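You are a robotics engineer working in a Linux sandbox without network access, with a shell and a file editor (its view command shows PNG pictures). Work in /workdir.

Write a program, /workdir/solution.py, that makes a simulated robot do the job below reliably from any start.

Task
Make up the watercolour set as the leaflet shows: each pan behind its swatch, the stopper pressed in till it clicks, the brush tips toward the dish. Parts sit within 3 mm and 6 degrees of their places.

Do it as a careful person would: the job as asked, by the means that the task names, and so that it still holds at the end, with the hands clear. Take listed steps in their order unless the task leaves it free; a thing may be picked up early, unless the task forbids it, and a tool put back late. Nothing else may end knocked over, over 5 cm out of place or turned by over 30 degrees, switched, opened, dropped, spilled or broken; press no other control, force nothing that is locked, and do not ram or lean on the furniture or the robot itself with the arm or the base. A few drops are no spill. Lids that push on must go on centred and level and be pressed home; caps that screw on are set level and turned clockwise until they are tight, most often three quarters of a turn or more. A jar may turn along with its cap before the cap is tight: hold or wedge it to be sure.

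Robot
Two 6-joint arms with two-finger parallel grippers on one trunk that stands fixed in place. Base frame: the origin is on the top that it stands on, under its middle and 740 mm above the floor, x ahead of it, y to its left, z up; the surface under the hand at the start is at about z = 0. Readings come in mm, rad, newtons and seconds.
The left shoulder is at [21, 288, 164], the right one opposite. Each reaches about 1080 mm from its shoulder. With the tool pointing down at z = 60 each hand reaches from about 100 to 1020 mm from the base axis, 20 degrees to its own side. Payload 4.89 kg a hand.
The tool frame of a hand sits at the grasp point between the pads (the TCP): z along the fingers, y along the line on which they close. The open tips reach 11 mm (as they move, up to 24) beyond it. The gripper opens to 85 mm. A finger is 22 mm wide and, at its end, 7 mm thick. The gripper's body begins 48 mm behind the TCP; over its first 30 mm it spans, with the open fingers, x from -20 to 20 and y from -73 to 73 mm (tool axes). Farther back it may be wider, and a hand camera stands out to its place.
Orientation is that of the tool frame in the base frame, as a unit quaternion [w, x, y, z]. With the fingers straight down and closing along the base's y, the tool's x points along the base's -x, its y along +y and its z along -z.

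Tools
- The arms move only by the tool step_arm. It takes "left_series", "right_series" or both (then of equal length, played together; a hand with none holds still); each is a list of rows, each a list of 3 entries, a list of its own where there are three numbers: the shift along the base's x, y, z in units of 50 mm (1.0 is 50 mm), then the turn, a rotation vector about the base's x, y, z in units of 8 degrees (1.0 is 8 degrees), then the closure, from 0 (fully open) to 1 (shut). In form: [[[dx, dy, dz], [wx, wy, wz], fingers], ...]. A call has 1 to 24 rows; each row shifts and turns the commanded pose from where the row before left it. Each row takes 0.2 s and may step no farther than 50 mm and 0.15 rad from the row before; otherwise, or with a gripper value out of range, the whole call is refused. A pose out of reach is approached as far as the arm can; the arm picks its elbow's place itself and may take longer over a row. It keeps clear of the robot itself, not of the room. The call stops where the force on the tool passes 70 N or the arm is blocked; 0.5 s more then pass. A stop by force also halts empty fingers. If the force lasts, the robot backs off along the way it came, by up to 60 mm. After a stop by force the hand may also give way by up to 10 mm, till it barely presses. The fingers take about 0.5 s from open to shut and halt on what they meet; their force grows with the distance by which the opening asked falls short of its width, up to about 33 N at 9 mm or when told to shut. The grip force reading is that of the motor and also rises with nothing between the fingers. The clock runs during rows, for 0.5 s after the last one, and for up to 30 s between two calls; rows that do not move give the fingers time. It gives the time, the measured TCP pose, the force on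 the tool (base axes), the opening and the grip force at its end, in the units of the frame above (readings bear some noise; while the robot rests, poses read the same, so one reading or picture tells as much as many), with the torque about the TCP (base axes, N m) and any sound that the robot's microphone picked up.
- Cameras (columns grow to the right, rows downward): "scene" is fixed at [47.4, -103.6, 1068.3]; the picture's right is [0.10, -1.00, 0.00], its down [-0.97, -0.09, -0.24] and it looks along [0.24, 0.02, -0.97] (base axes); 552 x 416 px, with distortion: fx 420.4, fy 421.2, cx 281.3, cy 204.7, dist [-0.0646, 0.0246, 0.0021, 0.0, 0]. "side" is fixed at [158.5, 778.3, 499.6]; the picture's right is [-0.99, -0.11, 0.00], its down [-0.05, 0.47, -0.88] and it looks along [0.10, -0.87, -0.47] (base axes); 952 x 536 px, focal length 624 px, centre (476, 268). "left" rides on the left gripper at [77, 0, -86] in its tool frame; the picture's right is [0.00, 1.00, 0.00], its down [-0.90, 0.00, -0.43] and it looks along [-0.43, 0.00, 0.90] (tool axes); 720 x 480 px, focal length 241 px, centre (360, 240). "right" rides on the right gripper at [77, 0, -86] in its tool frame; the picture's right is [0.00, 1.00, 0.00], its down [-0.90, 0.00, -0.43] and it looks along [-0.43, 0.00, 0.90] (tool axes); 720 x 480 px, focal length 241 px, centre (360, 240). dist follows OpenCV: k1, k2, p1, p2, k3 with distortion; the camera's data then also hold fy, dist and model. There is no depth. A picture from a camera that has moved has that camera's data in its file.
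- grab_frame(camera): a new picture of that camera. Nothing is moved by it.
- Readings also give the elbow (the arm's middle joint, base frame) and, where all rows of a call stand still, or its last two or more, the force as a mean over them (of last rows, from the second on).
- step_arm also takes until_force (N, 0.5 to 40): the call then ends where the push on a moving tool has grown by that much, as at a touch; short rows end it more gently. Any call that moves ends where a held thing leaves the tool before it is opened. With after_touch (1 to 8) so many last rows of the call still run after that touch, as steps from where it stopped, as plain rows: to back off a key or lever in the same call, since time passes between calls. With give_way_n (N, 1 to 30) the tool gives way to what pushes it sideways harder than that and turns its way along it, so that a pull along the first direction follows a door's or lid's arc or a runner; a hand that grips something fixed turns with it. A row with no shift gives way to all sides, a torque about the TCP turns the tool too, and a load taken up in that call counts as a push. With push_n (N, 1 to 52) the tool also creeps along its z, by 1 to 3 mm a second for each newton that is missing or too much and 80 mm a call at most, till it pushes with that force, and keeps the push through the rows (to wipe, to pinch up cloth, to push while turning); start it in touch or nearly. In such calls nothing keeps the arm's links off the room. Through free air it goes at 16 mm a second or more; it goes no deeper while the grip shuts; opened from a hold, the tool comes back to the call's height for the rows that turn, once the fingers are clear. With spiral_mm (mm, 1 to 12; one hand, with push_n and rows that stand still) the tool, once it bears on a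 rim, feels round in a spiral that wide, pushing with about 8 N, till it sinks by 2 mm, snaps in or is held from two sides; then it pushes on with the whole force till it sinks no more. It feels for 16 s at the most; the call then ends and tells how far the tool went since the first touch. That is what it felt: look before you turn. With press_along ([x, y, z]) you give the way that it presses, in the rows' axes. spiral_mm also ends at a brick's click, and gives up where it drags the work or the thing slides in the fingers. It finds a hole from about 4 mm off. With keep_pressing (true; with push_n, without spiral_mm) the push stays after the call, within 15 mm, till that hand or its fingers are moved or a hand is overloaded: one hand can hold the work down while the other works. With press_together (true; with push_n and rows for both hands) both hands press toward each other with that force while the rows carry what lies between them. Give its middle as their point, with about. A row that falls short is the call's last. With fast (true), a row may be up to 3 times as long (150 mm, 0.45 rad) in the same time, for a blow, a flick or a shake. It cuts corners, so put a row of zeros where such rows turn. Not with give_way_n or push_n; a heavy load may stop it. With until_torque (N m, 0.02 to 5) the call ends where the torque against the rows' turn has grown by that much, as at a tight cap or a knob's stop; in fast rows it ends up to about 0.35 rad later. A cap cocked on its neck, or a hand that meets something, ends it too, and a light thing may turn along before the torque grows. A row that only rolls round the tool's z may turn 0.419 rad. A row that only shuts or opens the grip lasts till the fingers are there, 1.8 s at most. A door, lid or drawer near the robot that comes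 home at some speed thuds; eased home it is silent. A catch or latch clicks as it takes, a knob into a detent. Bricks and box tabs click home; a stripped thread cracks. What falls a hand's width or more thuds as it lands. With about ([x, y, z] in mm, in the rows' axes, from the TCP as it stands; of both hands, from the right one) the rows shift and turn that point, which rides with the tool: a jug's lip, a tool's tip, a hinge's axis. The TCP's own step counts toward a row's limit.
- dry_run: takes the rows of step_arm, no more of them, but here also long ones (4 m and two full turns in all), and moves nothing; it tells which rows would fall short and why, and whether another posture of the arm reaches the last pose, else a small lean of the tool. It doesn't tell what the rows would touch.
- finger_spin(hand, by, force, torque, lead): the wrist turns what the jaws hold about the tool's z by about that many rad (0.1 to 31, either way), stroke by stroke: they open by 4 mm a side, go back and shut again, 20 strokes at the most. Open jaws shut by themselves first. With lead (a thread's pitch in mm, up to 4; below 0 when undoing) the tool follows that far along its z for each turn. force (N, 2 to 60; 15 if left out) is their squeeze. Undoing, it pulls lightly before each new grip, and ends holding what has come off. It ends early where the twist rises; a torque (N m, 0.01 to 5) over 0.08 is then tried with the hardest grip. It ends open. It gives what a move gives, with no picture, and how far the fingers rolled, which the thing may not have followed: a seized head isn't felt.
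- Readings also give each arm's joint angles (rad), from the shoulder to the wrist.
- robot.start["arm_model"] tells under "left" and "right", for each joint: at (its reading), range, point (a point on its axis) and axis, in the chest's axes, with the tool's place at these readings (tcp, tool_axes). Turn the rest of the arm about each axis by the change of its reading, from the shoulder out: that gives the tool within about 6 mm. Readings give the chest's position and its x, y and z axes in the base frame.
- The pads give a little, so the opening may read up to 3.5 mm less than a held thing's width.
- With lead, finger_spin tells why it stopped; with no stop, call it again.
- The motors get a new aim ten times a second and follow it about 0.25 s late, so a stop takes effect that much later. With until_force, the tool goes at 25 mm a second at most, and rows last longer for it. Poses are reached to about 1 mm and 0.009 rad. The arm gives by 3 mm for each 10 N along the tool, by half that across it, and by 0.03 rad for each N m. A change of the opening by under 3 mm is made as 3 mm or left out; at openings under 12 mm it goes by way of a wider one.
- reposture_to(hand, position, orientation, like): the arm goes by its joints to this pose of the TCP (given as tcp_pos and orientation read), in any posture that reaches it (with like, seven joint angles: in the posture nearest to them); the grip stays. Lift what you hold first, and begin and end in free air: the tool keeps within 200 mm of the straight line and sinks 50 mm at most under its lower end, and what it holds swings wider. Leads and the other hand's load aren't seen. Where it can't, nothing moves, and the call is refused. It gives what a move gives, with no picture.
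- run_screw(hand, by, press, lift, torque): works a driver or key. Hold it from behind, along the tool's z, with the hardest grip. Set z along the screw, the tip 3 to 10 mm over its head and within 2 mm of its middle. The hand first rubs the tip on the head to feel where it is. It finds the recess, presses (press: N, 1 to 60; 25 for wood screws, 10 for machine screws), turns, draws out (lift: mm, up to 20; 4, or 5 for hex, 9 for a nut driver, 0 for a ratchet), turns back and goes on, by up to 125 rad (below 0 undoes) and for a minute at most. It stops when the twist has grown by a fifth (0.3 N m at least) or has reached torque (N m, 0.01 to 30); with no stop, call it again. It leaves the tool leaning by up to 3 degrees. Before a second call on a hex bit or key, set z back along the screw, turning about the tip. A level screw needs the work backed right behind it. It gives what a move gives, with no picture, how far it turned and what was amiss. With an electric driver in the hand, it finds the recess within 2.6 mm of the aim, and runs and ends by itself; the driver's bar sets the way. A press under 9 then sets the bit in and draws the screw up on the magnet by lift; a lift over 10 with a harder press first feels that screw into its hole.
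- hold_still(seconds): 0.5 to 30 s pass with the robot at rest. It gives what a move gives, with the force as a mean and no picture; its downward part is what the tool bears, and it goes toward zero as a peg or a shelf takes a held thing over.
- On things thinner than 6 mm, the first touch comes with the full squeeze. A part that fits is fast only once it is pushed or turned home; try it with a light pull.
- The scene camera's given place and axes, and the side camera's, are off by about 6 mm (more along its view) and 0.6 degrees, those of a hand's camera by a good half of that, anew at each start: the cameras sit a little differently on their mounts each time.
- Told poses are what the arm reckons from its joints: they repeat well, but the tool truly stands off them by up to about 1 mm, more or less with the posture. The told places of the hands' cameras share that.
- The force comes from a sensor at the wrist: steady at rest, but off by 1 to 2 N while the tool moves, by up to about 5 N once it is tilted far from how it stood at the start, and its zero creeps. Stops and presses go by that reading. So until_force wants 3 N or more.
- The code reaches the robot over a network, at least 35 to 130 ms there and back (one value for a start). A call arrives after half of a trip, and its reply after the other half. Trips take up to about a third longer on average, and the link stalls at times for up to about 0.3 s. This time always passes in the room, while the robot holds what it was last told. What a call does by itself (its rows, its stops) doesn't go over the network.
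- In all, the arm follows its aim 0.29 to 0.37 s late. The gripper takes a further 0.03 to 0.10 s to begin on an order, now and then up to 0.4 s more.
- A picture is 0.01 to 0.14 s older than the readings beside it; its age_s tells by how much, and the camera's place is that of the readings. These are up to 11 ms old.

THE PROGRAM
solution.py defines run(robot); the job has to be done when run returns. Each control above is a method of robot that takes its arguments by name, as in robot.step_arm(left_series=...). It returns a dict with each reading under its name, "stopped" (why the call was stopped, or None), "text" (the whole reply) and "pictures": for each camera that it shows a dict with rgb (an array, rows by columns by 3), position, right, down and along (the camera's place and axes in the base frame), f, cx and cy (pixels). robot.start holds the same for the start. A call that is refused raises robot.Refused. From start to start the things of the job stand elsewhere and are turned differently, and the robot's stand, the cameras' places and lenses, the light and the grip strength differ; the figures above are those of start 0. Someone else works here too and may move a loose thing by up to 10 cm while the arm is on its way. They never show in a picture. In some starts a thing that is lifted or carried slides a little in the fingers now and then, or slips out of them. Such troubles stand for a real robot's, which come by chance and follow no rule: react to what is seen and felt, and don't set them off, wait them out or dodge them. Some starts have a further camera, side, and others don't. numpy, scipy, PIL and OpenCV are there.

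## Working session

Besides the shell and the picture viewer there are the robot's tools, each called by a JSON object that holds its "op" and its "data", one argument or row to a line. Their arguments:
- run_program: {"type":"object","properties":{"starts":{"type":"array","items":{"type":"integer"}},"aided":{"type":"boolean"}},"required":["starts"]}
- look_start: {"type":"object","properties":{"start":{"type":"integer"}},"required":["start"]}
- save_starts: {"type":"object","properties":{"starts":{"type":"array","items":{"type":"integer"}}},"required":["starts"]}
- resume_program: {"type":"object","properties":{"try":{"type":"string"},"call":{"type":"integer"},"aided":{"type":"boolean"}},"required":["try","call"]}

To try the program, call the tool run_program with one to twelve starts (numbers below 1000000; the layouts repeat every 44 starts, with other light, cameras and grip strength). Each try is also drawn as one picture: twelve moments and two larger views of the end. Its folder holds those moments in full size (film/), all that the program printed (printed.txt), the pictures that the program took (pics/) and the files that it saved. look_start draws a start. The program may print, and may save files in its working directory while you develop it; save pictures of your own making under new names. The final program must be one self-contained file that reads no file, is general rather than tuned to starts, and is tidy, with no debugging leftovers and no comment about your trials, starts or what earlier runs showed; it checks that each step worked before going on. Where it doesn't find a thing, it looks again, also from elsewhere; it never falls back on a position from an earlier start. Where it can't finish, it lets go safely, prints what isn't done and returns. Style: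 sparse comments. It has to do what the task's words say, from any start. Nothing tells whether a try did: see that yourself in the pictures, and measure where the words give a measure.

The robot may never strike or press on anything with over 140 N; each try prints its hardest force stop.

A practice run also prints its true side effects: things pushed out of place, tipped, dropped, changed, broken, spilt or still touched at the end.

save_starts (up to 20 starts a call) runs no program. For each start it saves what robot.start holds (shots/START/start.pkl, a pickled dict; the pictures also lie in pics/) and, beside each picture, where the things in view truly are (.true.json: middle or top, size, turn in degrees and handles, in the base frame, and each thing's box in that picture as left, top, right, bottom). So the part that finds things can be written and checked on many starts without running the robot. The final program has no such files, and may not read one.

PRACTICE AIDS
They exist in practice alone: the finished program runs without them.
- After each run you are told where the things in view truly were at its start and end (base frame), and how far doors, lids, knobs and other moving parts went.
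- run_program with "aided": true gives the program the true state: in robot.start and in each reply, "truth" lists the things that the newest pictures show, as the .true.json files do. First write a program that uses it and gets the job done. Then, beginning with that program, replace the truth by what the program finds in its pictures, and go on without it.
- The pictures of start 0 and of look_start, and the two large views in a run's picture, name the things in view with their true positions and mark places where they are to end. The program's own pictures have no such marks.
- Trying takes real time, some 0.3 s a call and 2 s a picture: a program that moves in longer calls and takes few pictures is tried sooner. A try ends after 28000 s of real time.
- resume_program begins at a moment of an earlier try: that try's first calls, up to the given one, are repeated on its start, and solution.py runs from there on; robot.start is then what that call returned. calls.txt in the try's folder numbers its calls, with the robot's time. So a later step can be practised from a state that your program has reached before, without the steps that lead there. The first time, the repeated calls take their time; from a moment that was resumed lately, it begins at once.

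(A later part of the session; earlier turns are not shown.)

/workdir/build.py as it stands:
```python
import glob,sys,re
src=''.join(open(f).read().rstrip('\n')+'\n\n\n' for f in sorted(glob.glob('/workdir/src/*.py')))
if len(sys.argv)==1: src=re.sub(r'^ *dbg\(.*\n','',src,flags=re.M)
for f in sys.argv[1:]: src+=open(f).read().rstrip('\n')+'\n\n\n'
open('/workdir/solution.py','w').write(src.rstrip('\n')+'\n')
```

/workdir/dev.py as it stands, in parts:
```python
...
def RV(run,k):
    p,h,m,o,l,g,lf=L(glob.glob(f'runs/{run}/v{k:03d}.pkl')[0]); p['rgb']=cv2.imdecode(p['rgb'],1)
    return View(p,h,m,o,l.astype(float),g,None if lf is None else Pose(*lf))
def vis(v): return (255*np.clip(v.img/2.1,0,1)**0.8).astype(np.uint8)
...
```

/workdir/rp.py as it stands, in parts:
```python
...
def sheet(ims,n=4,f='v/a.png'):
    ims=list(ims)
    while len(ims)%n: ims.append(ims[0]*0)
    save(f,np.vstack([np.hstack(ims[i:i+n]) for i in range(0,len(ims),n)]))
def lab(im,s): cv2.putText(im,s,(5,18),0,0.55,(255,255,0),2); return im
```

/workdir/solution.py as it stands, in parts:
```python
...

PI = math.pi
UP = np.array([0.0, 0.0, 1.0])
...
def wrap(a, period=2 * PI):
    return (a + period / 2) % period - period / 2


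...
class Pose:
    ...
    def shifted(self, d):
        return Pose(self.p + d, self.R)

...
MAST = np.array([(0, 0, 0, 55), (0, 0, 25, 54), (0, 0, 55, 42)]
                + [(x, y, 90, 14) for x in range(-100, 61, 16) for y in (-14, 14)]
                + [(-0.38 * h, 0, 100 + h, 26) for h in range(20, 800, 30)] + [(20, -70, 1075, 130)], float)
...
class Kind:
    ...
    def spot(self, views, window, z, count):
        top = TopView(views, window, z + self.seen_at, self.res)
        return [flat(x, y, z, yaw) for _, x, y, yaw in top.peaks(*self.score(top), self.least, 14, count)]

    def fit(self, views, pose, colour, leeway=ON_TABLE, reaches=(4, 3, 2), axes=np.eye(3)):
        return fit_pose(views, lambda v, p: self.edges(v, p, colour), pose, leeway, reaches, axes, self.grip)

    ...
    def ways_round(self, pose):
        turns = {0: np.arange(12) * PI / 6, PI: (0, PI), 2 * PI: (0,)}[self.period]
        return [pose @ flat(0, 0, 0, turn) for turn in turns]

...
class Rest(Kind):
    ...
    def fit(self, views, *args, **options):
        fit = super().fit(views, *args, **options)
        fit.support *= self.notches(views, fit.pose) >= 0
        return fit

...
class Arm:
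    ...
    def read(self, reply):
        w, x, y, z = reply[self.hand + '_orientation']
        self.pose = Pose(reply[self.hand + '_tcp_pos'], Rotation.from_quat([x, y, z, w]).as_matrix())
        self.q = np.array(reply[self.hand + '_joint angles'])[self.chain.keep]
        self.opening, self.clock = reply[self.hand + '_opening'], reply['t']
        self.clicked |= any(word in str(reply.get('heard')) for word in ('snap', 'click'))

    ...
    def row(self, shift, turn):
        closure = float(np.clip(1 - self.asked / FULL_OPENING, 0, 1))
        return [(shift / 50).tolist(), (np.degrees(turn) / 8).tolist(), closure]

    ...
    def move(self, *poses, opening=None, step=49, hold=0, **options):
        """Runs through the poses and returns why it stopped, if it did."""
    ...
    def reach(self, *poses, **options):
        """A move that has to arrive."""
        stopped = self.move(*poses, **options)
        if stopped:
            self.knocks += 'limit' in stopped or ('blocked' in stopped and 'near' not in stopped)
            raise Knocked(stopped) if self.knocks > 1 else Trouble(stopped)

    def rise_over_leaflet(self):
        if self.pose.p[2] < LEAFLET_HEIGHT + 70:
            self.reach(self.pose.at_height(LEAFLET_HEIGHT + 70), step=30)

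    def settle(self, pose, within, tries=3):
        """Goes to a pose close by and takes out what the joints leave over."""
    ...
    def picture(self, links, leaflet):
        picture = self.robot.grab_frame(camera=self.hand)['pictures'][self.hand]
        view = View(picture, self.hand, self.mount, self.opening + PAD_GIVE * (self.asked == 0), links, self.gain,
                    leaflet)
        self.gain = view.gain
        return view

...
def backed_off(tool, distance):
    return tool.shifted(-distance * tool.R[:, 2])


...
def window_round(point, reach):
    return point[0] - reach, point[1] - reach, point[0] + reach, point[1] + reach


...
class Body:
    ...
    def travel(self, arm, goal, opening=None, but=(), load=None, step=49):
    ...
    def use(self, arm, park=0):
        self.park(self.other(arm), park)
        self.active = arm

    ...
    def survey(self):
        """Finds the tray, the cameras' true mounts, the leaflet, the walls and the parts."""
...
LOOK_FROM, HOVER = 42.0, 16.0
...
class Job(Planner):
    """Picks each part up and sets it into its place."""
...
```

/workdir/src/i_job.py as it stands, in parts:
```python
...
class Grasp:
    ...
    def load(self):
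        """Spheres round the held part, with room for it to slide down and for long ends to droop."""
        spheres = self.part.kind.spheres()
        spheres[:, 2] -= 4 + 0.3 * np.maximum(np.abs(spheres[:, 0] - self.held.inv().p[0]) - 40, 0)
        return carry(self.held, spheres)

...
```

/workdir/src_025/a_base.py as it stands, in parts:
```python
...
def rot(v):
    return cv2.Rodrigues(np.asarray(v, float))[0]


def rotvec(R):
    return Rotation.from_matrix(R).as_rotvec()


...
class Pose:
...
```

View /workdir/v/a.png

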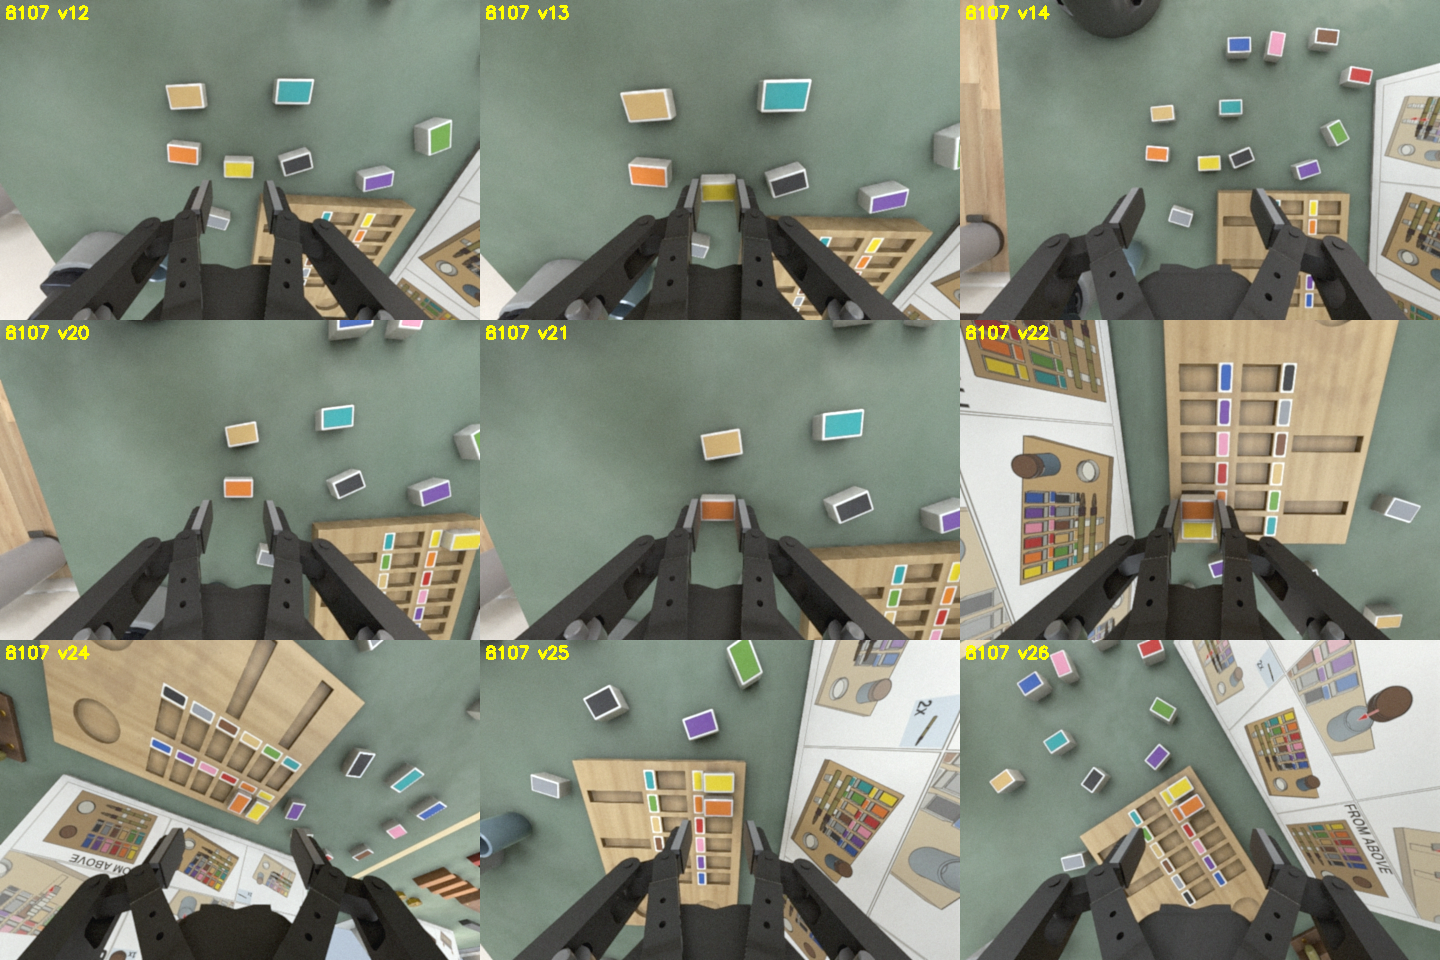

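```bash
cd /workdir && cat > u53.py <<'EOF'
import re,glob,sys,numpy as np
np.set_printoptions(suppress=True,linewidth=200,precision=2)
A=lambda s:np.array(s.split(),float)
def grips(pat):
    out=[]
    for d in sorted(sum([glob.glob(f'runs/{r}_start*') for r in pat],[])):
        c=None
        for l in open(d+'/printed.txt'):
            l=re.sub(r'\[[vs]\d+\] ','',l).strip()
            if m:=re.match(r'plan (.*?) (\(.*?\)) (\d) ([\d.]+)',l): c=dict(run=d[5:],name=m[1],key=eval(m[2]),open=float(m[4]),lost=False,held=None,op=None); out.append(c)
            elif c is None: continue
            elif m:=re.match(r'grip ([\d.]+) \[(.*?)\] at \[(.*?)\]',l): c.update(op=float(m[1]),f=A(m[2]),at=A(m[3]))
            elif m:=re.match(r'held ([\d.]+) \[(.*?)\]',l): c['held']=A(m[2])
            elif 'left the tool' in l or 'slipped out' in l: c['lost']=True
    return [c for c in out if c['op'] is not None]
if __name__=='__main__':
    G=grips(['016','019','020','025','026'])
    for c in G:
        if '8107' in c['run']: print(c['name'].ljust(12),str(c['key']).ljust(20),c['op'],c['f'],c['at'],c['held'],'LOST'*c['lost'])
    print()
    rows=[]
    for run in sorted({c['run'] for c in G}):
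        for h in ('left','right'):
            g=[c for c in G if c['run']==run and c['key'][0]==h and 'pan' in c['name'] and 25<c['op']<33 and c['held'] is not None and c['key'][2]==0]
            if len(g)>2: rows.append((np.median([c['op'] for c in g]),np.min([c['op'] for c in g]),np.median([c['f'][2] for c in g]),np.median([c['at'][2] for c in g]),np.median([c['held'][2] for c in g]),sum(c['lost'] for c in g),len(g),run,h))
    for r in sorted(rows)[:14]+sorted(rows)[-4:]: print(np.array(r[:7]),*r[7:])
    print(len(rows))
EOF
python u53.py
```

```text
yellow pan   ('left', 180, 0)     29.6 [-0.1  1.1  5.2] [ 0.44 -0.49  1.53] [-0.47  0.79 31.65] LOST
yellow pan   ('left', -90, 0)     20.0 [-0.8  0.1  2. ] [0.23 0.07 0.51] [-0.21  0.48 31.22] 
orange pan   ('left', 180, -12)   30.8 [-2.  -1.   1.3] [ 0.14 -0.02  0.2 ] [-2.06  0.41 31.73] LOST
orange pan   ('left', 180, -12)   0.0 [ 0.3 -0.9  4.9] [ 0.85 -0.64  2.16] None 
orange pan   ('left', 180, 12)    0.0 [-0.3 -0.1  0.6] [1.18 0.44 3.02] None LOST
orange pan   ('left', 180, 12)    0.0 [0.6 0.3 0.8] [ 0.61 -0.18  2.57] None LOST
orange pan   ('left', 0, -12)     10.4 [ 2.9  0.6 11.5] [2.19 0.06 4.9 ] None 
orange pan   ('left', 180, -12)   0.0 [-1.3 -0.5  6.9] [ 0.58 -0.28  2.04] None 
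orange pan   ('left', 180, 12)    30.8 [-0.4 -0.2  0.2] [-0.4   0.03 -0.19] [ 2.11  0.12 31.08] 
orange pan   ('right', 0, 0)      30.8 [0.7 0.7 0.4] [ 0.16 -0.37  0.13] [-0.6   0.01 30.23] 
red pan      ('left', 0, 0)       29.2 [-0.9 -0.5  4.8] [ 0.05 -0.01  2.35] [-0.2  -0.12 31.86] LOST
red pan      ('left', -90, 0)     20.0 [-0.6 -0.4  1.1] [ 0.29 -0.47  0.39] [-0.04  0.35 31.39] 
red pan      ('left', 180, 0)     30.8 [ 0.4 -0.2  1.2] [-0.06  0.18 -0.28] [ 0.16  0.32 29.67] 
pink pan     ('left', 180, -12)   30.8 [-0.9 -0.3  1.4] [ 0.14 -0.39 -0.18] [-2.1   0.53 32.11] 
purple pan   ('left', 180, 0)     29.6 [-1.7 -0.7  5.8] [0.39 0.14 1.68] [-0.38  0.72 31.58] LOST
purple pan   ('left', 180, 0)     29.6 [-0.5 -0.2  6. ] [0.73 0.23 1.84] [-0.66 -0.77 31.77] LOST
purple pan   ('left', 0, 0)       29.6 [0.1 0.3 4.7] [0.21 0.28 1.64] [ 0.13 -0.23 31.73] LOST
purple pan   ('left', 180, 0)     29.2 [ 0.  -2.1  4.8] [ 0.38 -0.59  2.15] [ 0.19  0.92 32.16] LOST
purple pan   ('left', 180, 0)     30.8 [-0.4 -0.6  0.5] [ 0.44 -0.42  0.26] [-0.11  0.3  30.32] 
blue pan     ('right', 0, 0)      31.2 [0.7 0.1 0.7] [-0.17 -0.06  0.22] [-0.25 -0.03 30.26] 
blue pan     ('right', 180, 34)   30.8 [-0.6  0.5 -1.1] [-0.45 -0.2   0.65] [ 1.83  0.38 37.37] 
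blue pan     ('right', 180, 34)   31.2 [ 0.6 -0.5  0. ] [ 0.48  0.23 -0.21] [ 3.64 -0.32 38.88] 
blue pan     ('right', 0, 0)      31.2 [0.8 0.5 0.6] [0.02 0.08 0.49] [-0.24  0.06 30.41] 
teal pan     ('right', 0, 0)      30.8 [0.7 0.6 0.2] [0.12 0.09 0.88] [-0.08  0.01 30.76] 
teal pan     ('left', 180, 0)     30.8 [ 0.1 -0.8  1.4] [-0.32 -0.06 -0.6 ] [-0.5   0.36 29.93] 
green pan    ('left', 0, 0)       29.2 [-0.5 -0.2  4.1] [ 0.38 -0.1   1.94] [-0.35  0.91 32.36] LOST
green pan    ('left', 0, 0)       28.4 [-1.6 -1.   7.6] [0.43 0.15 2.49] [-0.35  1.4  32.79] LOST
green pan    ('left', 0, 0)       31.2 [-0.8 -0.2 -0.3] [ 0.15 -0.66  0.1 ] [ 0.43  0.42 30.33] 
beige pan    ('left', 180, -12)   30.8 [-1.5 -1.6  0.7] [0.2  0.3  0.12] [-2.43  0.51 32.  ] 
brown pan    ('left', 0, 0)       29.2 [-1.2 -1.2  4.4] [ 0.45 -0.05  1.78] [-0.56 -0.15 32.22] LOST
brown pan    ('left', 0, 0)       29.6 [-1.9 -0.8  5.1] [ 0.54 -0.03  1.63] [-0.29  1.   31.79] LOST
brown pan    ('left', 180, 0)     31.2 [-0.2 -0.9  0.4] [ 0.06 -0.17 -0.03] [-0.16  0.38 29.94] 
grey pan     ('left', -90, 0)     20.0 [-0.7 -0.7  0.4] [0.53 0.27 0.58] [ 0.08  0.36 31.19] LOST
grey pan     ('left', 180, 0)     30.8 [ 0.3 -0.9  0.7] [-0.08 -0.33 -0.18] [ 0.24  0.55 29.71] 
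black pan    ('left', 180, 0)     29.6 [-1.5 -0.5  5.6] [0.29 0.32 1.83] [-0.09  0.89 31.83] LOST
black pan    ('left', 180, 0)     29.6 [-0.5 -1.3  5. ] [ 0.82 -0.15  1.9 ] [ 0.43  0.86 31.77] LOST
black pan    ('left', 180, 0)     29.6 [-1.3 -1.1  5.5] [ 0.27 -0.07  1.57] [-0.29  0.87 31.86] LOST
black pan    ('left', 180, 0)     31.2 [-0.6 -0.3  1.2] [-0.21  0.28  0.25] [-0.58  0.41 29.87] 
black pan    ('left', -90, 0)     20.4 [-1.  -0.5  2.5] [ 0.    0.44 -0.36] [-0.21  0.1  31.03] 
black pan    ('left', 180, 0)     29.2 [-2.4 -0.3  5.9] [0.26 0.12 1.82] [-0.41  0.97 31.89] LOST
black pan    ('left', 180, 0)     30.8 [-1.3 -1.5  0.1] [-0.16  0.18  0.09] [-0.43  0.3  30.31] 
pot          ('left', 210, 22)    40.0 [0.4 0.1 1.2] [0.63 0.03 0.42] [10.78  0.47 42.36] 
dish         ('left', 270, 0)     46.8 [-0.3 -1.   0.8] [ 0.29 -0.11  0.54] [-0.22  0.25 29.18] 
stopper      ('right', 45, -12)   40.8 [1.1 1.2 0.1] [ 0.11 -0.13 -0.13] [-2.81 -0.16 32.42] 
left rest    ('left', 0, 12)      62.0 [-1.1 -0.9  1.9] [ 0.49 -0.3   0.11] [ 3.11 -0.01 28.33] 
right rest   ('left', 90, 0)      14.0 [-1.  -0.9  0.4] [-0.05 -0.39  0.31] [ 0.55  0.3  32.73] 
back brush   ('right', 180, 0)    11.6 [0.3 0.7 0.5] [-0.2  -0.   -0.48] [21.3   0.06 20.1 ] 
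front brush  ('right', 180, 0)    11.6 [1.  0.4 0.2] [-0.18  0.29 -0.41] [21.57  0.18 19.98] 

[29.6  28.4   4.75  1.63 31.75 14.   22.  ] 026_start8107 left
[30.7  30.7   0.05  0.03 30.05  0.    8.  ] 016_start31 left
[30.7  30.7   0.2   0.32 30.05  0.    9.  ] 020_start72 left
[30.7  30.7   0.5  -0.12 30.05  0.   11.  ] 020_start65 left
[30.7  30.7   0.5   0.34 30.2   0.    9.  ] 016_start23 left
[30.7  30.7   0.65 -0.26 29.77  1.   10.  ] 026_start8106 left
[30.7  30.7   0.7  -0.13 29.96  0.   11.  ] 025_start8003 left
[30.7 30.7  0.7  0.1 30.1  0.   9. ] 019_start50 left
[30.7  30.7   0.9  -0.01 30.27  0.   16.  ] 016_start17 left
[30.7  30.7   0.9   0.01 30.12  0.   10.  ] 025_start8007 left
[30.7  30.7   1.    0.18 30.28  0.    3.  ] 026_start8106 right
[30.8  30.8  -0.15 -0.26 29.95  0.    6.  ] 020_start64 left
[30.8  30.8  -0.1   0.14 30.09  0.    9.  ] 020_start103 left
[30.8  30.8   0.    0.23 30.13  0.   10.  ] 016_start28 left
[31.3  30.7   0.3   0.13 30.16  0.    8.  ] 020_start66 left
[31.3  30.9   0.1  -0.04 29.98  0.   11.  ] 020_start61 left
[31.3  30.9   0.8  -0.18 29.67  0.    7.  ] 019_start45 right
[31.4  30.7   0.4  -0.02 30.01  0.   10.  ] 026_start8100 left
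72
```

```bash
cd /workdir && grep -E "held " runs/026_start8107/printed.txt | grep -v STOP | grep -v stopped | cut -c1-40 | tr '\n' ';' | cut -c1-1500; cat > u54.py <<'EOF'
from rp import *
ims=[]
for run,k in (('026_start8107',13),('026_start8107',82),('026_start8107',65),('026_start8107',130),('026_start8107',98),('026_start8107',134),('026_start8106',13),('026_start8107',102)):
    v=RV(run,k); im=vis(v)[235:375,270:450]; im=(255*(im/255.)**0.6).astype(np.uint8); ims.append(lab(cv2.resize(im,None,fx=2.4,fy=2.4,interpolation=cv2.INTER_CUBIC),f'{run[-4:]} v{k} {v.hand} {v.opening:.1f}'))
sheet(ims,4)
EOF
python u54.py
```

```text
[v13] held 0.98 [-0.47  0.79 31.65] bias;[v17] held 0.92 [-0.21  0.48 31.22] bias;[v21] held 1.0 [-2.06  0.41 31.73] bias ;[v41] held 1.0 [ 2.11  0.12 31.08] bias ;[v61] held 1.0 [-0.6   0.01 30.23] bias ;[v65] held 0.87 [-0.2  -0.12 31.86] bias;[v69] held 1.0 [-0.04  0.35 31.39] bias ;[v73] held 1.0 [ 0.16  0.32 29.67] bias ;[v78] held 0.78 [-2.1   0.53 32.11] bias;[v82] held 1.0 [-0.38  0.72 31.58] bias ;[v86] held 0.78 [-0.66 -0.77 31.77] bias;[v90] held 0.93 [ 0.13 -0.23 31.73] bias;[v94] held 1.0 [ 0.19  0.92 32.16] bias ;[v98] held 1.0 [-0.11  0.3  30.32] bias ;[v103] held 1.0 [-0.25 -0.03 30.26] bias;[v108] held 0.69 [ 1.83  0.38 37.37] bia;[v110] held 0.78 [ 3.64 -0.32 38.88] bia;[v114] held 1.0 [-0.24  0.06 30.41] bias;[v118] held 1.0 [-0.08  0.01 30.76] bias;[v122] held 1.0 [-0.5   0.36 29.93] bias;[v126] held 1.0 [-0.35  0.91 32.36] bias;[v130] held 1.0 [-0.35  1.4  32.79] bias;[v134] held 1.0 [ 0.43  0.42 30.33] bias;[v138] held 1.0 [-2.43  0.51 32.  ] bias;[v142] held 0.87 [-0.56 -0.15 32.22] bia;[v146] held 0.78 [-0.29  1.   31.79] bia;[v150] held 1.0 [-0.16  0.38 29.94] bias;[v156] held 0.96 [ 0.08  0.36 31.19] bia;[v160] held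 0.94 [ 0.24  0.55 29.71] bia;[v164] held 1.0 [-0.09  0.89 31.83] bias;[v168] held 1.0 [ 0.43  0.86 31.77] bias;[v172] held 1.0 [-0.29  0.87 31.86] bias;[v176] held 1.0 [-0.58  0.41 29.87] bias;[v180] held 1.0 [-0.21  0.1  31.03] bias;[v184] held 1.0 [-0.41  0.97 31.89] bias;[v188] held 1.0 [-0.43  0.3  30.31] bias;[v192] held 0.73 [10.78 
```

View /workdir/v/a.png

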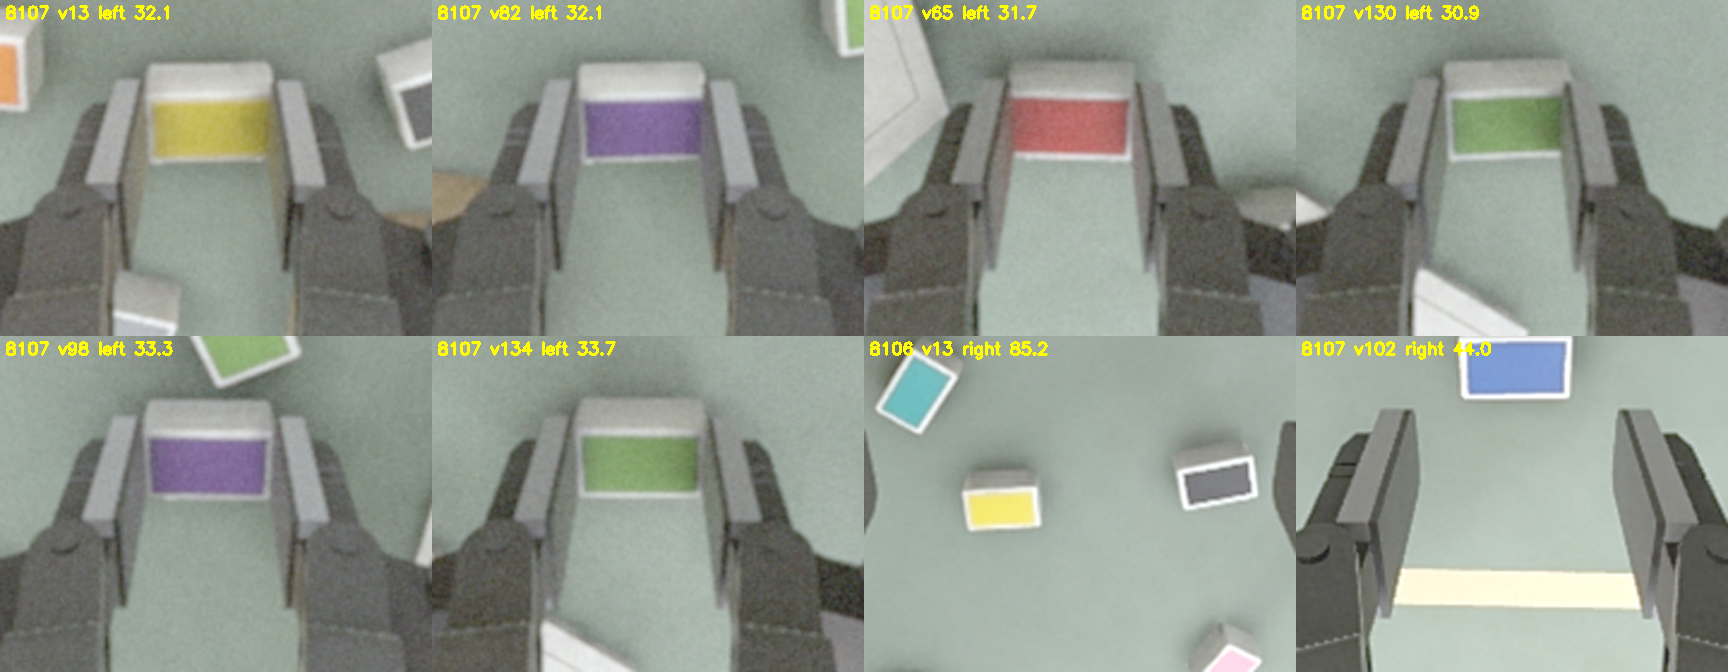

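```bash
cd /workdir && python - <<'EOF'
from u53 import *
G=grips(['014','015','016','017','018','019','020','025','026'])
print(len(G))
for c in G:
    if '8107' not in c['run'] and (c['lost'] or (c['f'][2]>3.6 and c['at'][2]>1.2)): print(c['run'],c['name'].ljust(12),str(c['key']).ljust(20),c['op'],c['f'],c['at'],c['held'],'LOST'*c['lost'])
EOF
sed -n 40,66p runs/026_start8107/calls.txt | tr '\n' ';'; cat explib.py | head -60; python - <<'EOF'
import pickle
d=pickle.load(open('/workdir/runs/026_start8107/s000.pkl','rb'))['start']
print({k:v for k,v in d.items() if k not in('arm_model','text')})
EOF
```

```text
1655
016_start23 right rest   ('right', -90, 0)    14.1 [ 0.2 -0.7 -1. ] [-0.03 -0.12  0.19] [ 0.1   0.38 32.81] LOST
017_start44 dish         ('left', 285, 0)     46.4 [0.6 0.2 0.2] [-0.05  0.12 -0.07] [-0.38 -0.28 28.42] LOST
018_start44 left rest    ('right', -90, 0)    14.1 [-0.4  1.3  1.8] [-0.3  -0.15 -0.05] [-0.24  0.18 32.35] LOST
020_start67 pot          ('right', 45, 0)     39.6 [-1.   0.1  3.7] [-0.37  0.02  0.36] [-0.91 -0.01 40.69] LOST
025_start8006 left rest    ('right', -90, 0)    14.1 [-0.1  0.2  0.6] [0.72 0.52 0.16] [-0.14  0.58 32.55] LOST
025_start8006 right rest   ('left', 90, 0)      14.1 [0.5 0.2 0.4] [-0.   -0.24 -0.08] [ 0.16  0.29 32.41] LOST
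025_start8007 left rest    ('right', -90, 0)    13.9 [-0.2  0.1 -0.1] [-0.35  0.03 -0.53] [-0.51  0.19 32.19] LOST
026_start8106 teal pan     ('left', 180, 0)     31.2 [-0.1 -0.2  0.5] [ 0.29  0.03 -0.48] [-0.3   0.04 29.75] LOST
40 37.7 s grab_frame;41 38.0 s dry_run;42 40.6 s step_arm;43 40.7 s grab_frame;44 40.8 s dry_run;45 45.1 s step_arm;46 45.1 s grab_frame;47 57.2 s dry_run;48 60.1 s step_arm;49 60.1 s dry_run;50 60.2 s dry_run;51 63.5 s step_arm;52 63.5 s grab_frame;53 64.5 s step_arm;54 66.2 s step_arm;55 67.1 s step_arm;56 68.5 s step_arm;57 68.6 s grab_frame;58 69.8 s step_arm;59 71.2 s step_arm;60 72.3 s step_arm;61 72.5 s dry_run;62 74.3 s step_arm;63 74.4 s grab_frame;64 74.6 s dry_run;65 79.8 s step_arm;66 79.9 s grab_frame;import numpy as np, cv2, pickle, time
from scipy.spatial.transform import Rotation as Rot
np.set_printoptions(suppress=True,linewidth=200,precision=2)
DOWN=Rot.from_quat([0,1,0,0])
def ori(yaw=0,pitch=0):
    # pitch>0: fingers lean toward the tool's -x
    return Rot.from_euler('z',yaw,degrees=True)*Rot.from_euler('y',-pitch,degrees=True)*DOWN
class Bot:
    def __init__(s,robot):
        s.r=robot; s.st=robot.start; s.grip={'left':0.,'right':0.}; s.n=0; s.shots=[]
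    def pose(s,h):
        q=s.st[h+'_orientation']; return np.array(s.st[h+'_tcp_pos'],float),Rot.from_quat([q[1],q[2],q[3],q[0]])
    def call(s,**k):
        t=time.time(); s.st=s.r.step_arm(**k)
        if s.st['stopped']: print('STOP',s.st['stopped'])
        return s.st
    def move(s,h,p=None,R=None,g=None,step=40,hold=0,**k):
        p0,R0=s.pose(h)
        p=p0 if p is None else np.array(p,float); R=R0 if R is None else R
        if g is not None: s.grip[h]=g
        d=p-p0; w=(R*R0.inv()).as_rotvec()
        n=max(1,int(np.ceil(max(np.linalg.norm(d)/step,np.linalg.norm(w)/0.14))))
        rows=[[list(d/n/50),list(np.degrees(w)/n/8),s.grip[h]] for _ in range(n)]+[[[0,0,0],[0,0,0],s.grip[h]]]*hold
        for i in range(0,len(rows),24): s.call(**{h+'_series':rows[i:i+24]},**k)
        p1,R1=s.pose(h)
        if np.linalg.norm(p1-p)>2.5: print(h,'to',p,'err',p1-p,np.degrees((R1*R.inv()).as_rotvec()),'t',s.st['t'],'pics',list(s.st.get('pictures',{})),'F',s.st[h+'_contact_force'],'open',s.st[h+'_opening'],s.st[h+'_grip_force'])
        return s.st
    def cam_to(s,h,c,yaw=0,pitch=0,**k):
        R=ori(yaw,pitch); return s.move(h,np.array(c,float)-R.apply([77,0,-86]),R,**k)
    def shot(s,h,name):
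        r=s.r.grab_frame(camera=h); p=dict(r['pictures'][h]); p['reading']={k:v for k,v in r.items() if k!='pictures'}
        pickle.dump(p,open(name+'.pkl','wb')); return p
{'stopped': None, 't': 0.0, 'left_tcp_pos': [685.7, 325.4, 244.3], 'left_orientation': [0.0, 0.0, 1.0, 0.0], 'left_contact_force': [0.0, 0.0, 0.0], 'left_moment': [0.0, 0.0, 0.0], 'left_opening': 85.2, 'left_grip_force': 0.1, 'left_joint angles': [-0.063, 0.323, 0.0, 1.456, 1.778, 1.571, -0.063], 'left_elbow': [194.8, 421.8, 566.9], 'right_tcp_pos': [629.0, -230.0, 316.6], 'right_orientation': [0.0, 0.001, 1.0, 0.001], 'right_contact_force': [0.0, 0.0, 0.0], 'right_moment': [0.0, 0.0, 0.0], 'right_opening': 85.2, 'right_grip_force': 0.0, 'right_joint angles': [0.096, 0.22, 0.0, 1.403, 1.623, 1.569, 0.098], 'right_elbow': [152.1, -404.1, 578.8], 'chest position': [0.0, -0.2, 164.0], 'chest axes': [[1.0, 0.0, 0.0], [0.0, 1.0, 0.0], [0.0, 0.0, 1.0]]}
```

```bash
cd /workdir && cat > x6.py <<'EOF'
def run(robot):
    np.set_printoptions(suppress=True,linewidth=200,precision=2)
    st=robot.start; w,x,y,z=st['left_orientation']; base=Pose(st['left_tcp_pos'],Rotation.from_quat([x,y,z,w]).as_matrix())
    cur=[base]; last=[st]
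    def go(pose,op,hold=0,ops=None):
        a=cur[0]; c=lambda o:float(np.clip(1-o/85.2,0,1))
        rows=[[((pose.p-a.p)/50).tolist(),(np.degrees(rotvec(pose.R@a.R.T))/8).tolist(),c(op)]]+[[[0,0,0],[0,0,0],c(o)] for o in (ops or [])]+[[[0,0,0],[0,0,0],c((ops or [op])[-1])]]*hold
        r=robot.step_arm(left_series=rows); cur[0]=pose; last[0]=r
        if r['stopped']:
            w,x,y,z=r['left_orientation']; cur[0]=Pose(r['left_tcp_pos'],Rotation.from_quat([x,y,z,w]).as_matrix())
        return r
    V=[('plain',0,(0,0,0),[0]),('staged',0,(0,0,0),[34,34,0]),('to28',0,(0,0,0),[28]),('to25',0,(0,0,0),[25]),('ramp',0,(0,0,0),[36,33,30,27,24,21,0]),
       ('deep1.5',-1.5,(0,0,0),[0]),('deep4',-4,(0,0,0),[0]),('high2',2,(0,0,0),[0]),('roll+',0,(0.025,0,0),[0]),('roll-',0,(-0.025,0,0),[0])]
    for name,dz,w,ops in V:
        out=[]
        for k in range(6):
            pose=Pose(base.p+[0,0,dz],base.R@rot(w)); r0=go(pose,44,2)
            r=go(pose,ops[0],3,ops[1:])
            out.append(f"{r['left_opening']:.1f}/{r['left_grip_force']:.0f}/{r['left_contact_force'][2]:.0f}/{r['left_tcp_pos'][2]-r0['left_tcp_pos'][2]:.1f}")
            go(pose,44,3)
        print(name.ljust(8),'  '.join(out))
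EOF
python build.py xdbg.py x6.py
```

```text
(no output)
```

{"op": "resume_program", "data": {
  "try": "026_start8107",
  "call": 55
}}

```text
start 8107: the program ran to its end; ended at 377 s after 180 calls; force stops 3, the hardest at 70 N; side effects: none; picture: runs/027_start8107/film.png
truly, at the start (base frame, mm): yellow paint pan middle [186.0, 168.0, 8.0], turned -89.0 degrees; orange paint pan middle [128.0, 182.0, 8.0], turned -94.0 degrees; red paint pan middle [404.0, 290.0, 8.0], turned -99.0 degrees; pink paint pan middle [289.0, 330.0, 8.0], turned 172.0 degrees; purple paint pan middle [339.0, 161.0, 8.0], turned -71.0 degrees; blue paint pan middle [239.0, 328.0, 8.0], turned -88.0 degrees; teal paint pan middle [229.0, 246.0, 8.0], turned -88.0 degrees; green paint pan middle [378.0, 212.0, 8.0], turned 31.0 degrees; beige paint pan middle [136.0, 237.0, 8.0], turned -84.0 degrees; brown paint pan middle [356.0, 340.0, 8.0], turned -95.0 degrees; grey paint pan middle [161.0, 91.0, 8.0], turned -107.0 degrees; black paint pan middle [246.0, 177.0, 8.0], turned -67.0 degrees; mixing dish middle [151.0, -285.0, 9.0], turned -101.0 degrees; water pot middle [87.0, 31.0, 21.0], turned 87.0 degrees; brush rest middle [178.0, -398.0, 12.0], turned -8.0 degrees; small cane brush middle [393.0, -252.0, 24.0], turned -90.0 degrees
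truly, at the end (base frame, mm): yellow paint pan middle [201.0, 150.0, 7.0], turned -87.0 degrees; orange paint pan middle [128.0, 182.0, 8.0], turned -94.0 degrees; red paint pan middle [404.0, 290.0, 8.0], turned -99.0 degrees; pink paint pan middle [289.0, 330.0, 8.0], turned 172.0 degrees; purple paint pan middle [339.0, 161.0, 8.0], turned -71.0 degrees; blue paint pan middle [239.0, 328.0, 8.0], turned -88.0 degrees; teal paint pan middle [229.0, 246.0, 8.0], turned -88.0 degrees; green paint pan middle [378.0, 212.0, 8.0], turned 31.0 degrees; beige paint pan middle [136.0, 237.0, 8.0], turned -84.0 degrees; brown paint pan middle [356.0, 340.0, 8.0], turned -95.0 degrees; grey paint pan middle [161.0, 91.0, 8.0], turned -107.0 degrees; black paint pan middle [246.0, 177.0, 8.0], turned -67.0 degrees; mixing dish middle [151.0, -285.0, 9.0], turned -101.0 degrees; water pot middle [87.0, 31.0, 21.0], turned 87.0 degrees; brush rest middle [178.0, -398.0, 12.0], turned -8.0 degrees; small cane brush middle [393.0, -252.0, 24.0], turned -90.0 degrees
plain    30.8/21/1/0.2  0.0/17/0/4.4  0.0/11/10/1.9  0.0/16/1/0.0  0.0/16/-0/0.0  0.0/16/1/0.0
staged   0.0/16/-0/-0.1  0.0/16/1/0.3  0.0/18/0/0.1  0.0/17/-1/-0.1  0.0/17/-0/0.0  0.0/17/1/0.2
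to28     28.4/0/1/0.1  28.4/0/1/0.0  28.4/0/1/0.0  28.4/0/1/0.0  28.4/1/0/0.0  28.4/0/1/0.0
to25     24.8/0/1/0.3  24.8/0/1/0.1  24.8/0/1/0.1  24.8/0/1/0.1  24.8/0/0/0.0  24.8/0/0/0.0
ramp     0.0/15/-0/0.2  0.0/17/1/-0.1  0.0/17/1/-0.2  0.0/17/0/0.4  0.0/17/0/0.5  0.0/17/1/-0.1
deep1.5  29.6/20/7/2.0  0.0/12/8/2.6  0.0/17/1/0.1  0.0/17/0/0.1  0.0/17/1/0.5  0.0/17/1/0.1
deep4    11.2/0/1/3.4  0.0/17/3/4.2  15.2/21/29/5.0  0.0/17/0/0.0  0.0/17/0/0.0  0.0/17/0/-0.1
high2    0.0/11/7/2.0  0.0/16/0/0.1  0.0/17/0/0.0  0.0/17/1/0.2  0.0/16/1/0.4  0.0/16/0/0.0
roll+    0.0/17/13/2.3  0.0/16/1/0.2  0.0/16/1/0.3  0.0/17/1/0.0  0.0/17/-0/0.0  0.0/17/0/-0.1
roll-    0.0/17/11/1.9  0.0/15/2/0.3  0.0/15/1/0.0  0.0/16/0/0.0  0.0/17/-0/-0.1  0.0/16/-0/0.0
```

```bash
cd /workdir && cat > x7.py <<'EOF'
VAR=[('plain',0,(0,0,0),[0]),('staged',0,(0,0,0),[34,34,0]),('to28',0,(0,0,0),[28]),('to25',0,(0,0,0),[25]),
       ('deep1.5',-1.5,(0,0,0),[0]),('deep4',-4,(0,0,0),[0]),('roll+',0,(0.025,0,0),[0]),('roll-',0,(-0.025,0,0),[0]),('yaw',0,(0,0,0.04),[0])]
def run(robot):
    global dbg
    dbg=lambda *a:None
    J=Job(robot)
    for a in J.arms: a.rise_over_leaflet()
    J.survey(); arm=J.arms[0]; J.use(arm); part=J.room.parts[3]
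    turn=0 if abs(wrap(part.pose.yaw))<PI/2 else PI
    for name,dz,w,ops in VAR:
        out=[]
        for k in range(7):
            hold=PAN.hold(turn,0,np.zeros(3)); hold=Pose(hold.p+[0,0,dz],hold.R@rot(w))
            J.travel(arm,backed_off(part.pose@hold,LOOK_FROM),44,[part]); view=arm.picture(MAST,None)
            f=max((PAN.fit([view],q,part.colour) for q in PAN.spot([view],window_round(part.pose.p,40),0,1)+[part.pose]),key=lambda f:f.support)
            part.pose=min(PAN.ways_round(f.pose),key=lambda p:abs(wrap(p.yaw-part.pose.yaw)))
            tool=(part.pose@hold).shifted(arm.pose.p-view.tool.p)
            arm.reach(backed_off(tool,24),step=25); arm.move(tool,step=5,until_force=6); arm.settle(tool,0.8,2); z0=arm.pose.p[2]
            rows=[]
            for o in ops+[ops[-1]]*2: arm.asked=o; rows.append(arm.row(np.zeros(3),np.zeros(3)))
            r=robot.step_arm(left_series=rows); arm.read(r)
            out.append(f"{r['left_opening']:.1f}/{r['left_grip_force']:.0f}/{r['left_contact_force'][2]:.0f}/{r['left_tcp_pos'][2]-z0:.1f}")
            if r['stopped']: arm.aim=arm.pose
            if r['left_opening']>25: arm.move(opening=44,hold=2)
            arm.move(backed_off(arm.aim,20),step=10)
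        print('\n'+name.ljust(8),'  '.join(out))
EOF
python build.py x7.py; sed -i 's/^PI = math.pi/PI = math.pi\ndbg=lambda *a:None/' solution.py
```

```text
(no output)
```

{"op": "resume_program", "data": {
  "try": "026_start8107",
  "call": 1
}}

```text
start 8107: the program ran to its end; ended at 705 s after 674 calls; force stops 2, the hardest at 70 N; side effects: none; picture: runs/028_start8107/film.png
truly, at the start (base frame, mm): yellow paint pan middle [186.0, 168.0, 8.0], turned -89.0 degrees; orange paint pan middle [128.0, 182.0, 8.0], turned -94.0 degrees; red paint pan middle [404.0, 290.0, 8.0], turned -99.0 degrees; pink paint pan middle [289.0, 330.0, 8.0], turned 172.0 degrees; purple paint pan middle [339.0, 161.0, 8.0], turned -71.0 degrees; blue paint pan middle [239.0, 328.0, 8.0], turned -88.0 degrees; teal paint pan middle [229.0, 246.0, 8.0], turned -88.0 degrees; green paint pan middle [378.0, 212.0, 8.0], turned 31.0 degrees; beige paint pan middle [136.0, 237.0, 8.0], turned -84.0 degrees; brown paint pan middle [356.0, 340.0, 8.0], turned -95.0 degrees; grey paint pan middle [161.0, 91.0, 8.0], turned -107.0 degrees; black paint pan middle [246.0, 177.0, 8.0], turned -67.0 degrees; mixing dish middle [151.0, -285.0, 9.0], turned -101.0 degrees; water pot middle [87.0, 31.0, 21.0], turned 87.0 degrees; brush rest middle [178.0, -398.0, 12.0], turned -8.0 degrees; small cane brush middle [393.0, -252.0, 24.0], turned -90.0 degrees
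truly, at the end (base frame, mm): yellow paint pan middle [186.0, 168.0, 8.0], turned -89.0 degrees; orange paint pan middle [128.0, 182.0, 8.0], turned -94.0 degrees; red paint pan middle [404.0, 290.0, 8.0], turned -99.0 degrees; pink paint pan middle [281.0, 212.0, 8.0], turned -176.0 degrees; purple paint pan middle [388.0, 162.0, 8.0], turned -84.0 degrees; blue paint pan middle [239.0, 328.0, 8.0], turned -88.0 degrees; teal paint pan middle [229.0, 246.0, 8.0], turned -88.0 degrees; green paint pan middle [378.0, 212.0, 8.0], turned 31.0 degrees; beige paint pan middle [136.0, 237.0, 8.0], turned -84.0 degrees; brown paint pan middle [356.0, 340.0, 8.0], turned -95.0 degrees; grey paint pan middle [161.0, 91.0, 8.0], turned -107.0 degrees; black paint pan middle [343.0, 184.0, 8.0], turned -86.0 degrees; mixing dish middle [151.0, -285.0, 9.0], turned -101.0 degrees; water pot middle [87.0, 31.0, 21.0], turned 87.0 degrees; brush rest middle [178.0, -398.0, 12.0], turned -8.0 degrees; small cane brush middle [393.0, -252.0, 24.0], turned -90.0 degrees

plain    29.6/21/4/1.8  29.2/20/4/1.3  29.2/20/5/1.7  30.0/20/5/1.4  29.6/20/5/1.8  29.6/21/5/1.7  30.8/20/0/0.1

staged   30.0/21/5/1.3  29.6/21/4/1.6  29.2/21/8/2.5  29.6/21/4/1.0  30.0/21/5/1.3  29.6/21/6/1.9  30.8/21/0/-0.2

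to28     30.8/5/1/0.3  30.8/4/1/0.3  30.8/4/3/0.6  30.4/4/3/0.8  30.8/5/2/0.4  30.8/4/2/0.3  30.8/4/2/0.3

to25     30.0/19/4/1.5  30.0/19/5/1.3  30.0/19/5/0.9  30.0/19/5/0.7  30.4/19/5/1.6  30.0/19/6/1.0  30.8/20/2/0.1

deep1.5  30.8/21/1/0.1  30.8/20/0/0.1  30.8/21/0/0.1  30.8/21/2/0.1  30.8/20/0/0.1  30.8/21/1/0.1  31.2/22/1/0.1

deep4    31.2/21/0/0.0  31.2/21/0/0.2  31.2/21/1/0.1  30.8/21/1/0.2  31.2/21/2/0.0  31.2/21/0/0.5  31.2/21/-0/-0.1

roll+    29.6/22/6/1.3  29.6/21/5/1.6  31.2/20/1/0.1  29.6/21/5/1.6  30.0/21/6/0.8  29.2/21/4/1.8  0.0/17/2/3.0

roll-    1.2/1/3/1.7  10.4/21/18/6.0  29.6/21/4/1.7  29.2/21/5/1.5  29.2/20/5/1.4  29.6/21/4/2.0  28.8/20/5/1.7

yaw      29.2/21/4/2.6  29.6/21/6/0.4  29.2/21/5/2.4  0.0/11/12/2.5  29.2/22/5/1.8  29.6/21/6/1.9  29.6/21/5/2.0
```

```bash
cd /workdir && python build.py && wc -l solution.py src/* && ls
```

```text
  1896 solution.py
   116 src/a_base.py
   189 src/b_view.py
    81 src/c_kin.py
   176 src/d_edges.py
   322 src/e_find.py
   219 src/f_room.py
   127 src/g_arm.py
   259 src/h_eyes.py
   410 src/i_job.py
  3795 total
ba0.pkl
build.py
cal.pkl
col.pkl
dev.py
dryS.pkl
ed.py
exp1.py
exp2.py
exp3.py
exp3b.py
explib.py
geo.py
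mont.py
off.py
old_view.py
pics
rp.py
runs
shots
show.py
solution.py
src
src_014
src_015
src_017
src_018
src_020
src_021
src_023
src_025
st.py
start0
t1.py
t2.py
t3.py
t4.py
t5.py
t6.py
t7.py
t8.py
t9.py
t_ba.py
t_col.py
t_dim.py
t_leaf.py
t_mask.py
t_mast.py
tr.sh
u1.py
u10.py
u11.py
u12.py
u13.py
u14.py
u15.py
u16.py
u17.py
u18.py
u19.py
u2.py
u20.py
u21.py
u22.py
u23.py
u24.py
u25.py
u26.py
u27.py
u28.py
u29.py
u3.py
u30.py
u31.py
u32.py
u33.py
u34.py
u35.py
u36.py
u37.py
u38.py
u39.py
u4.py
u40.py
u41.py
u42.py
u43.py
u44.py
u45.py
u46.py
u47.py
u48.py
u49.py
u5.py
u50.py
u51.py
u52.py
u53.py
u54.py
u6.py
u7.py
u8.py
u9.py
v
x1.py
x2.py
x3.py
x4.py
x5.py
x6.py
x7.py
xdbg.py
xdrop.py
```

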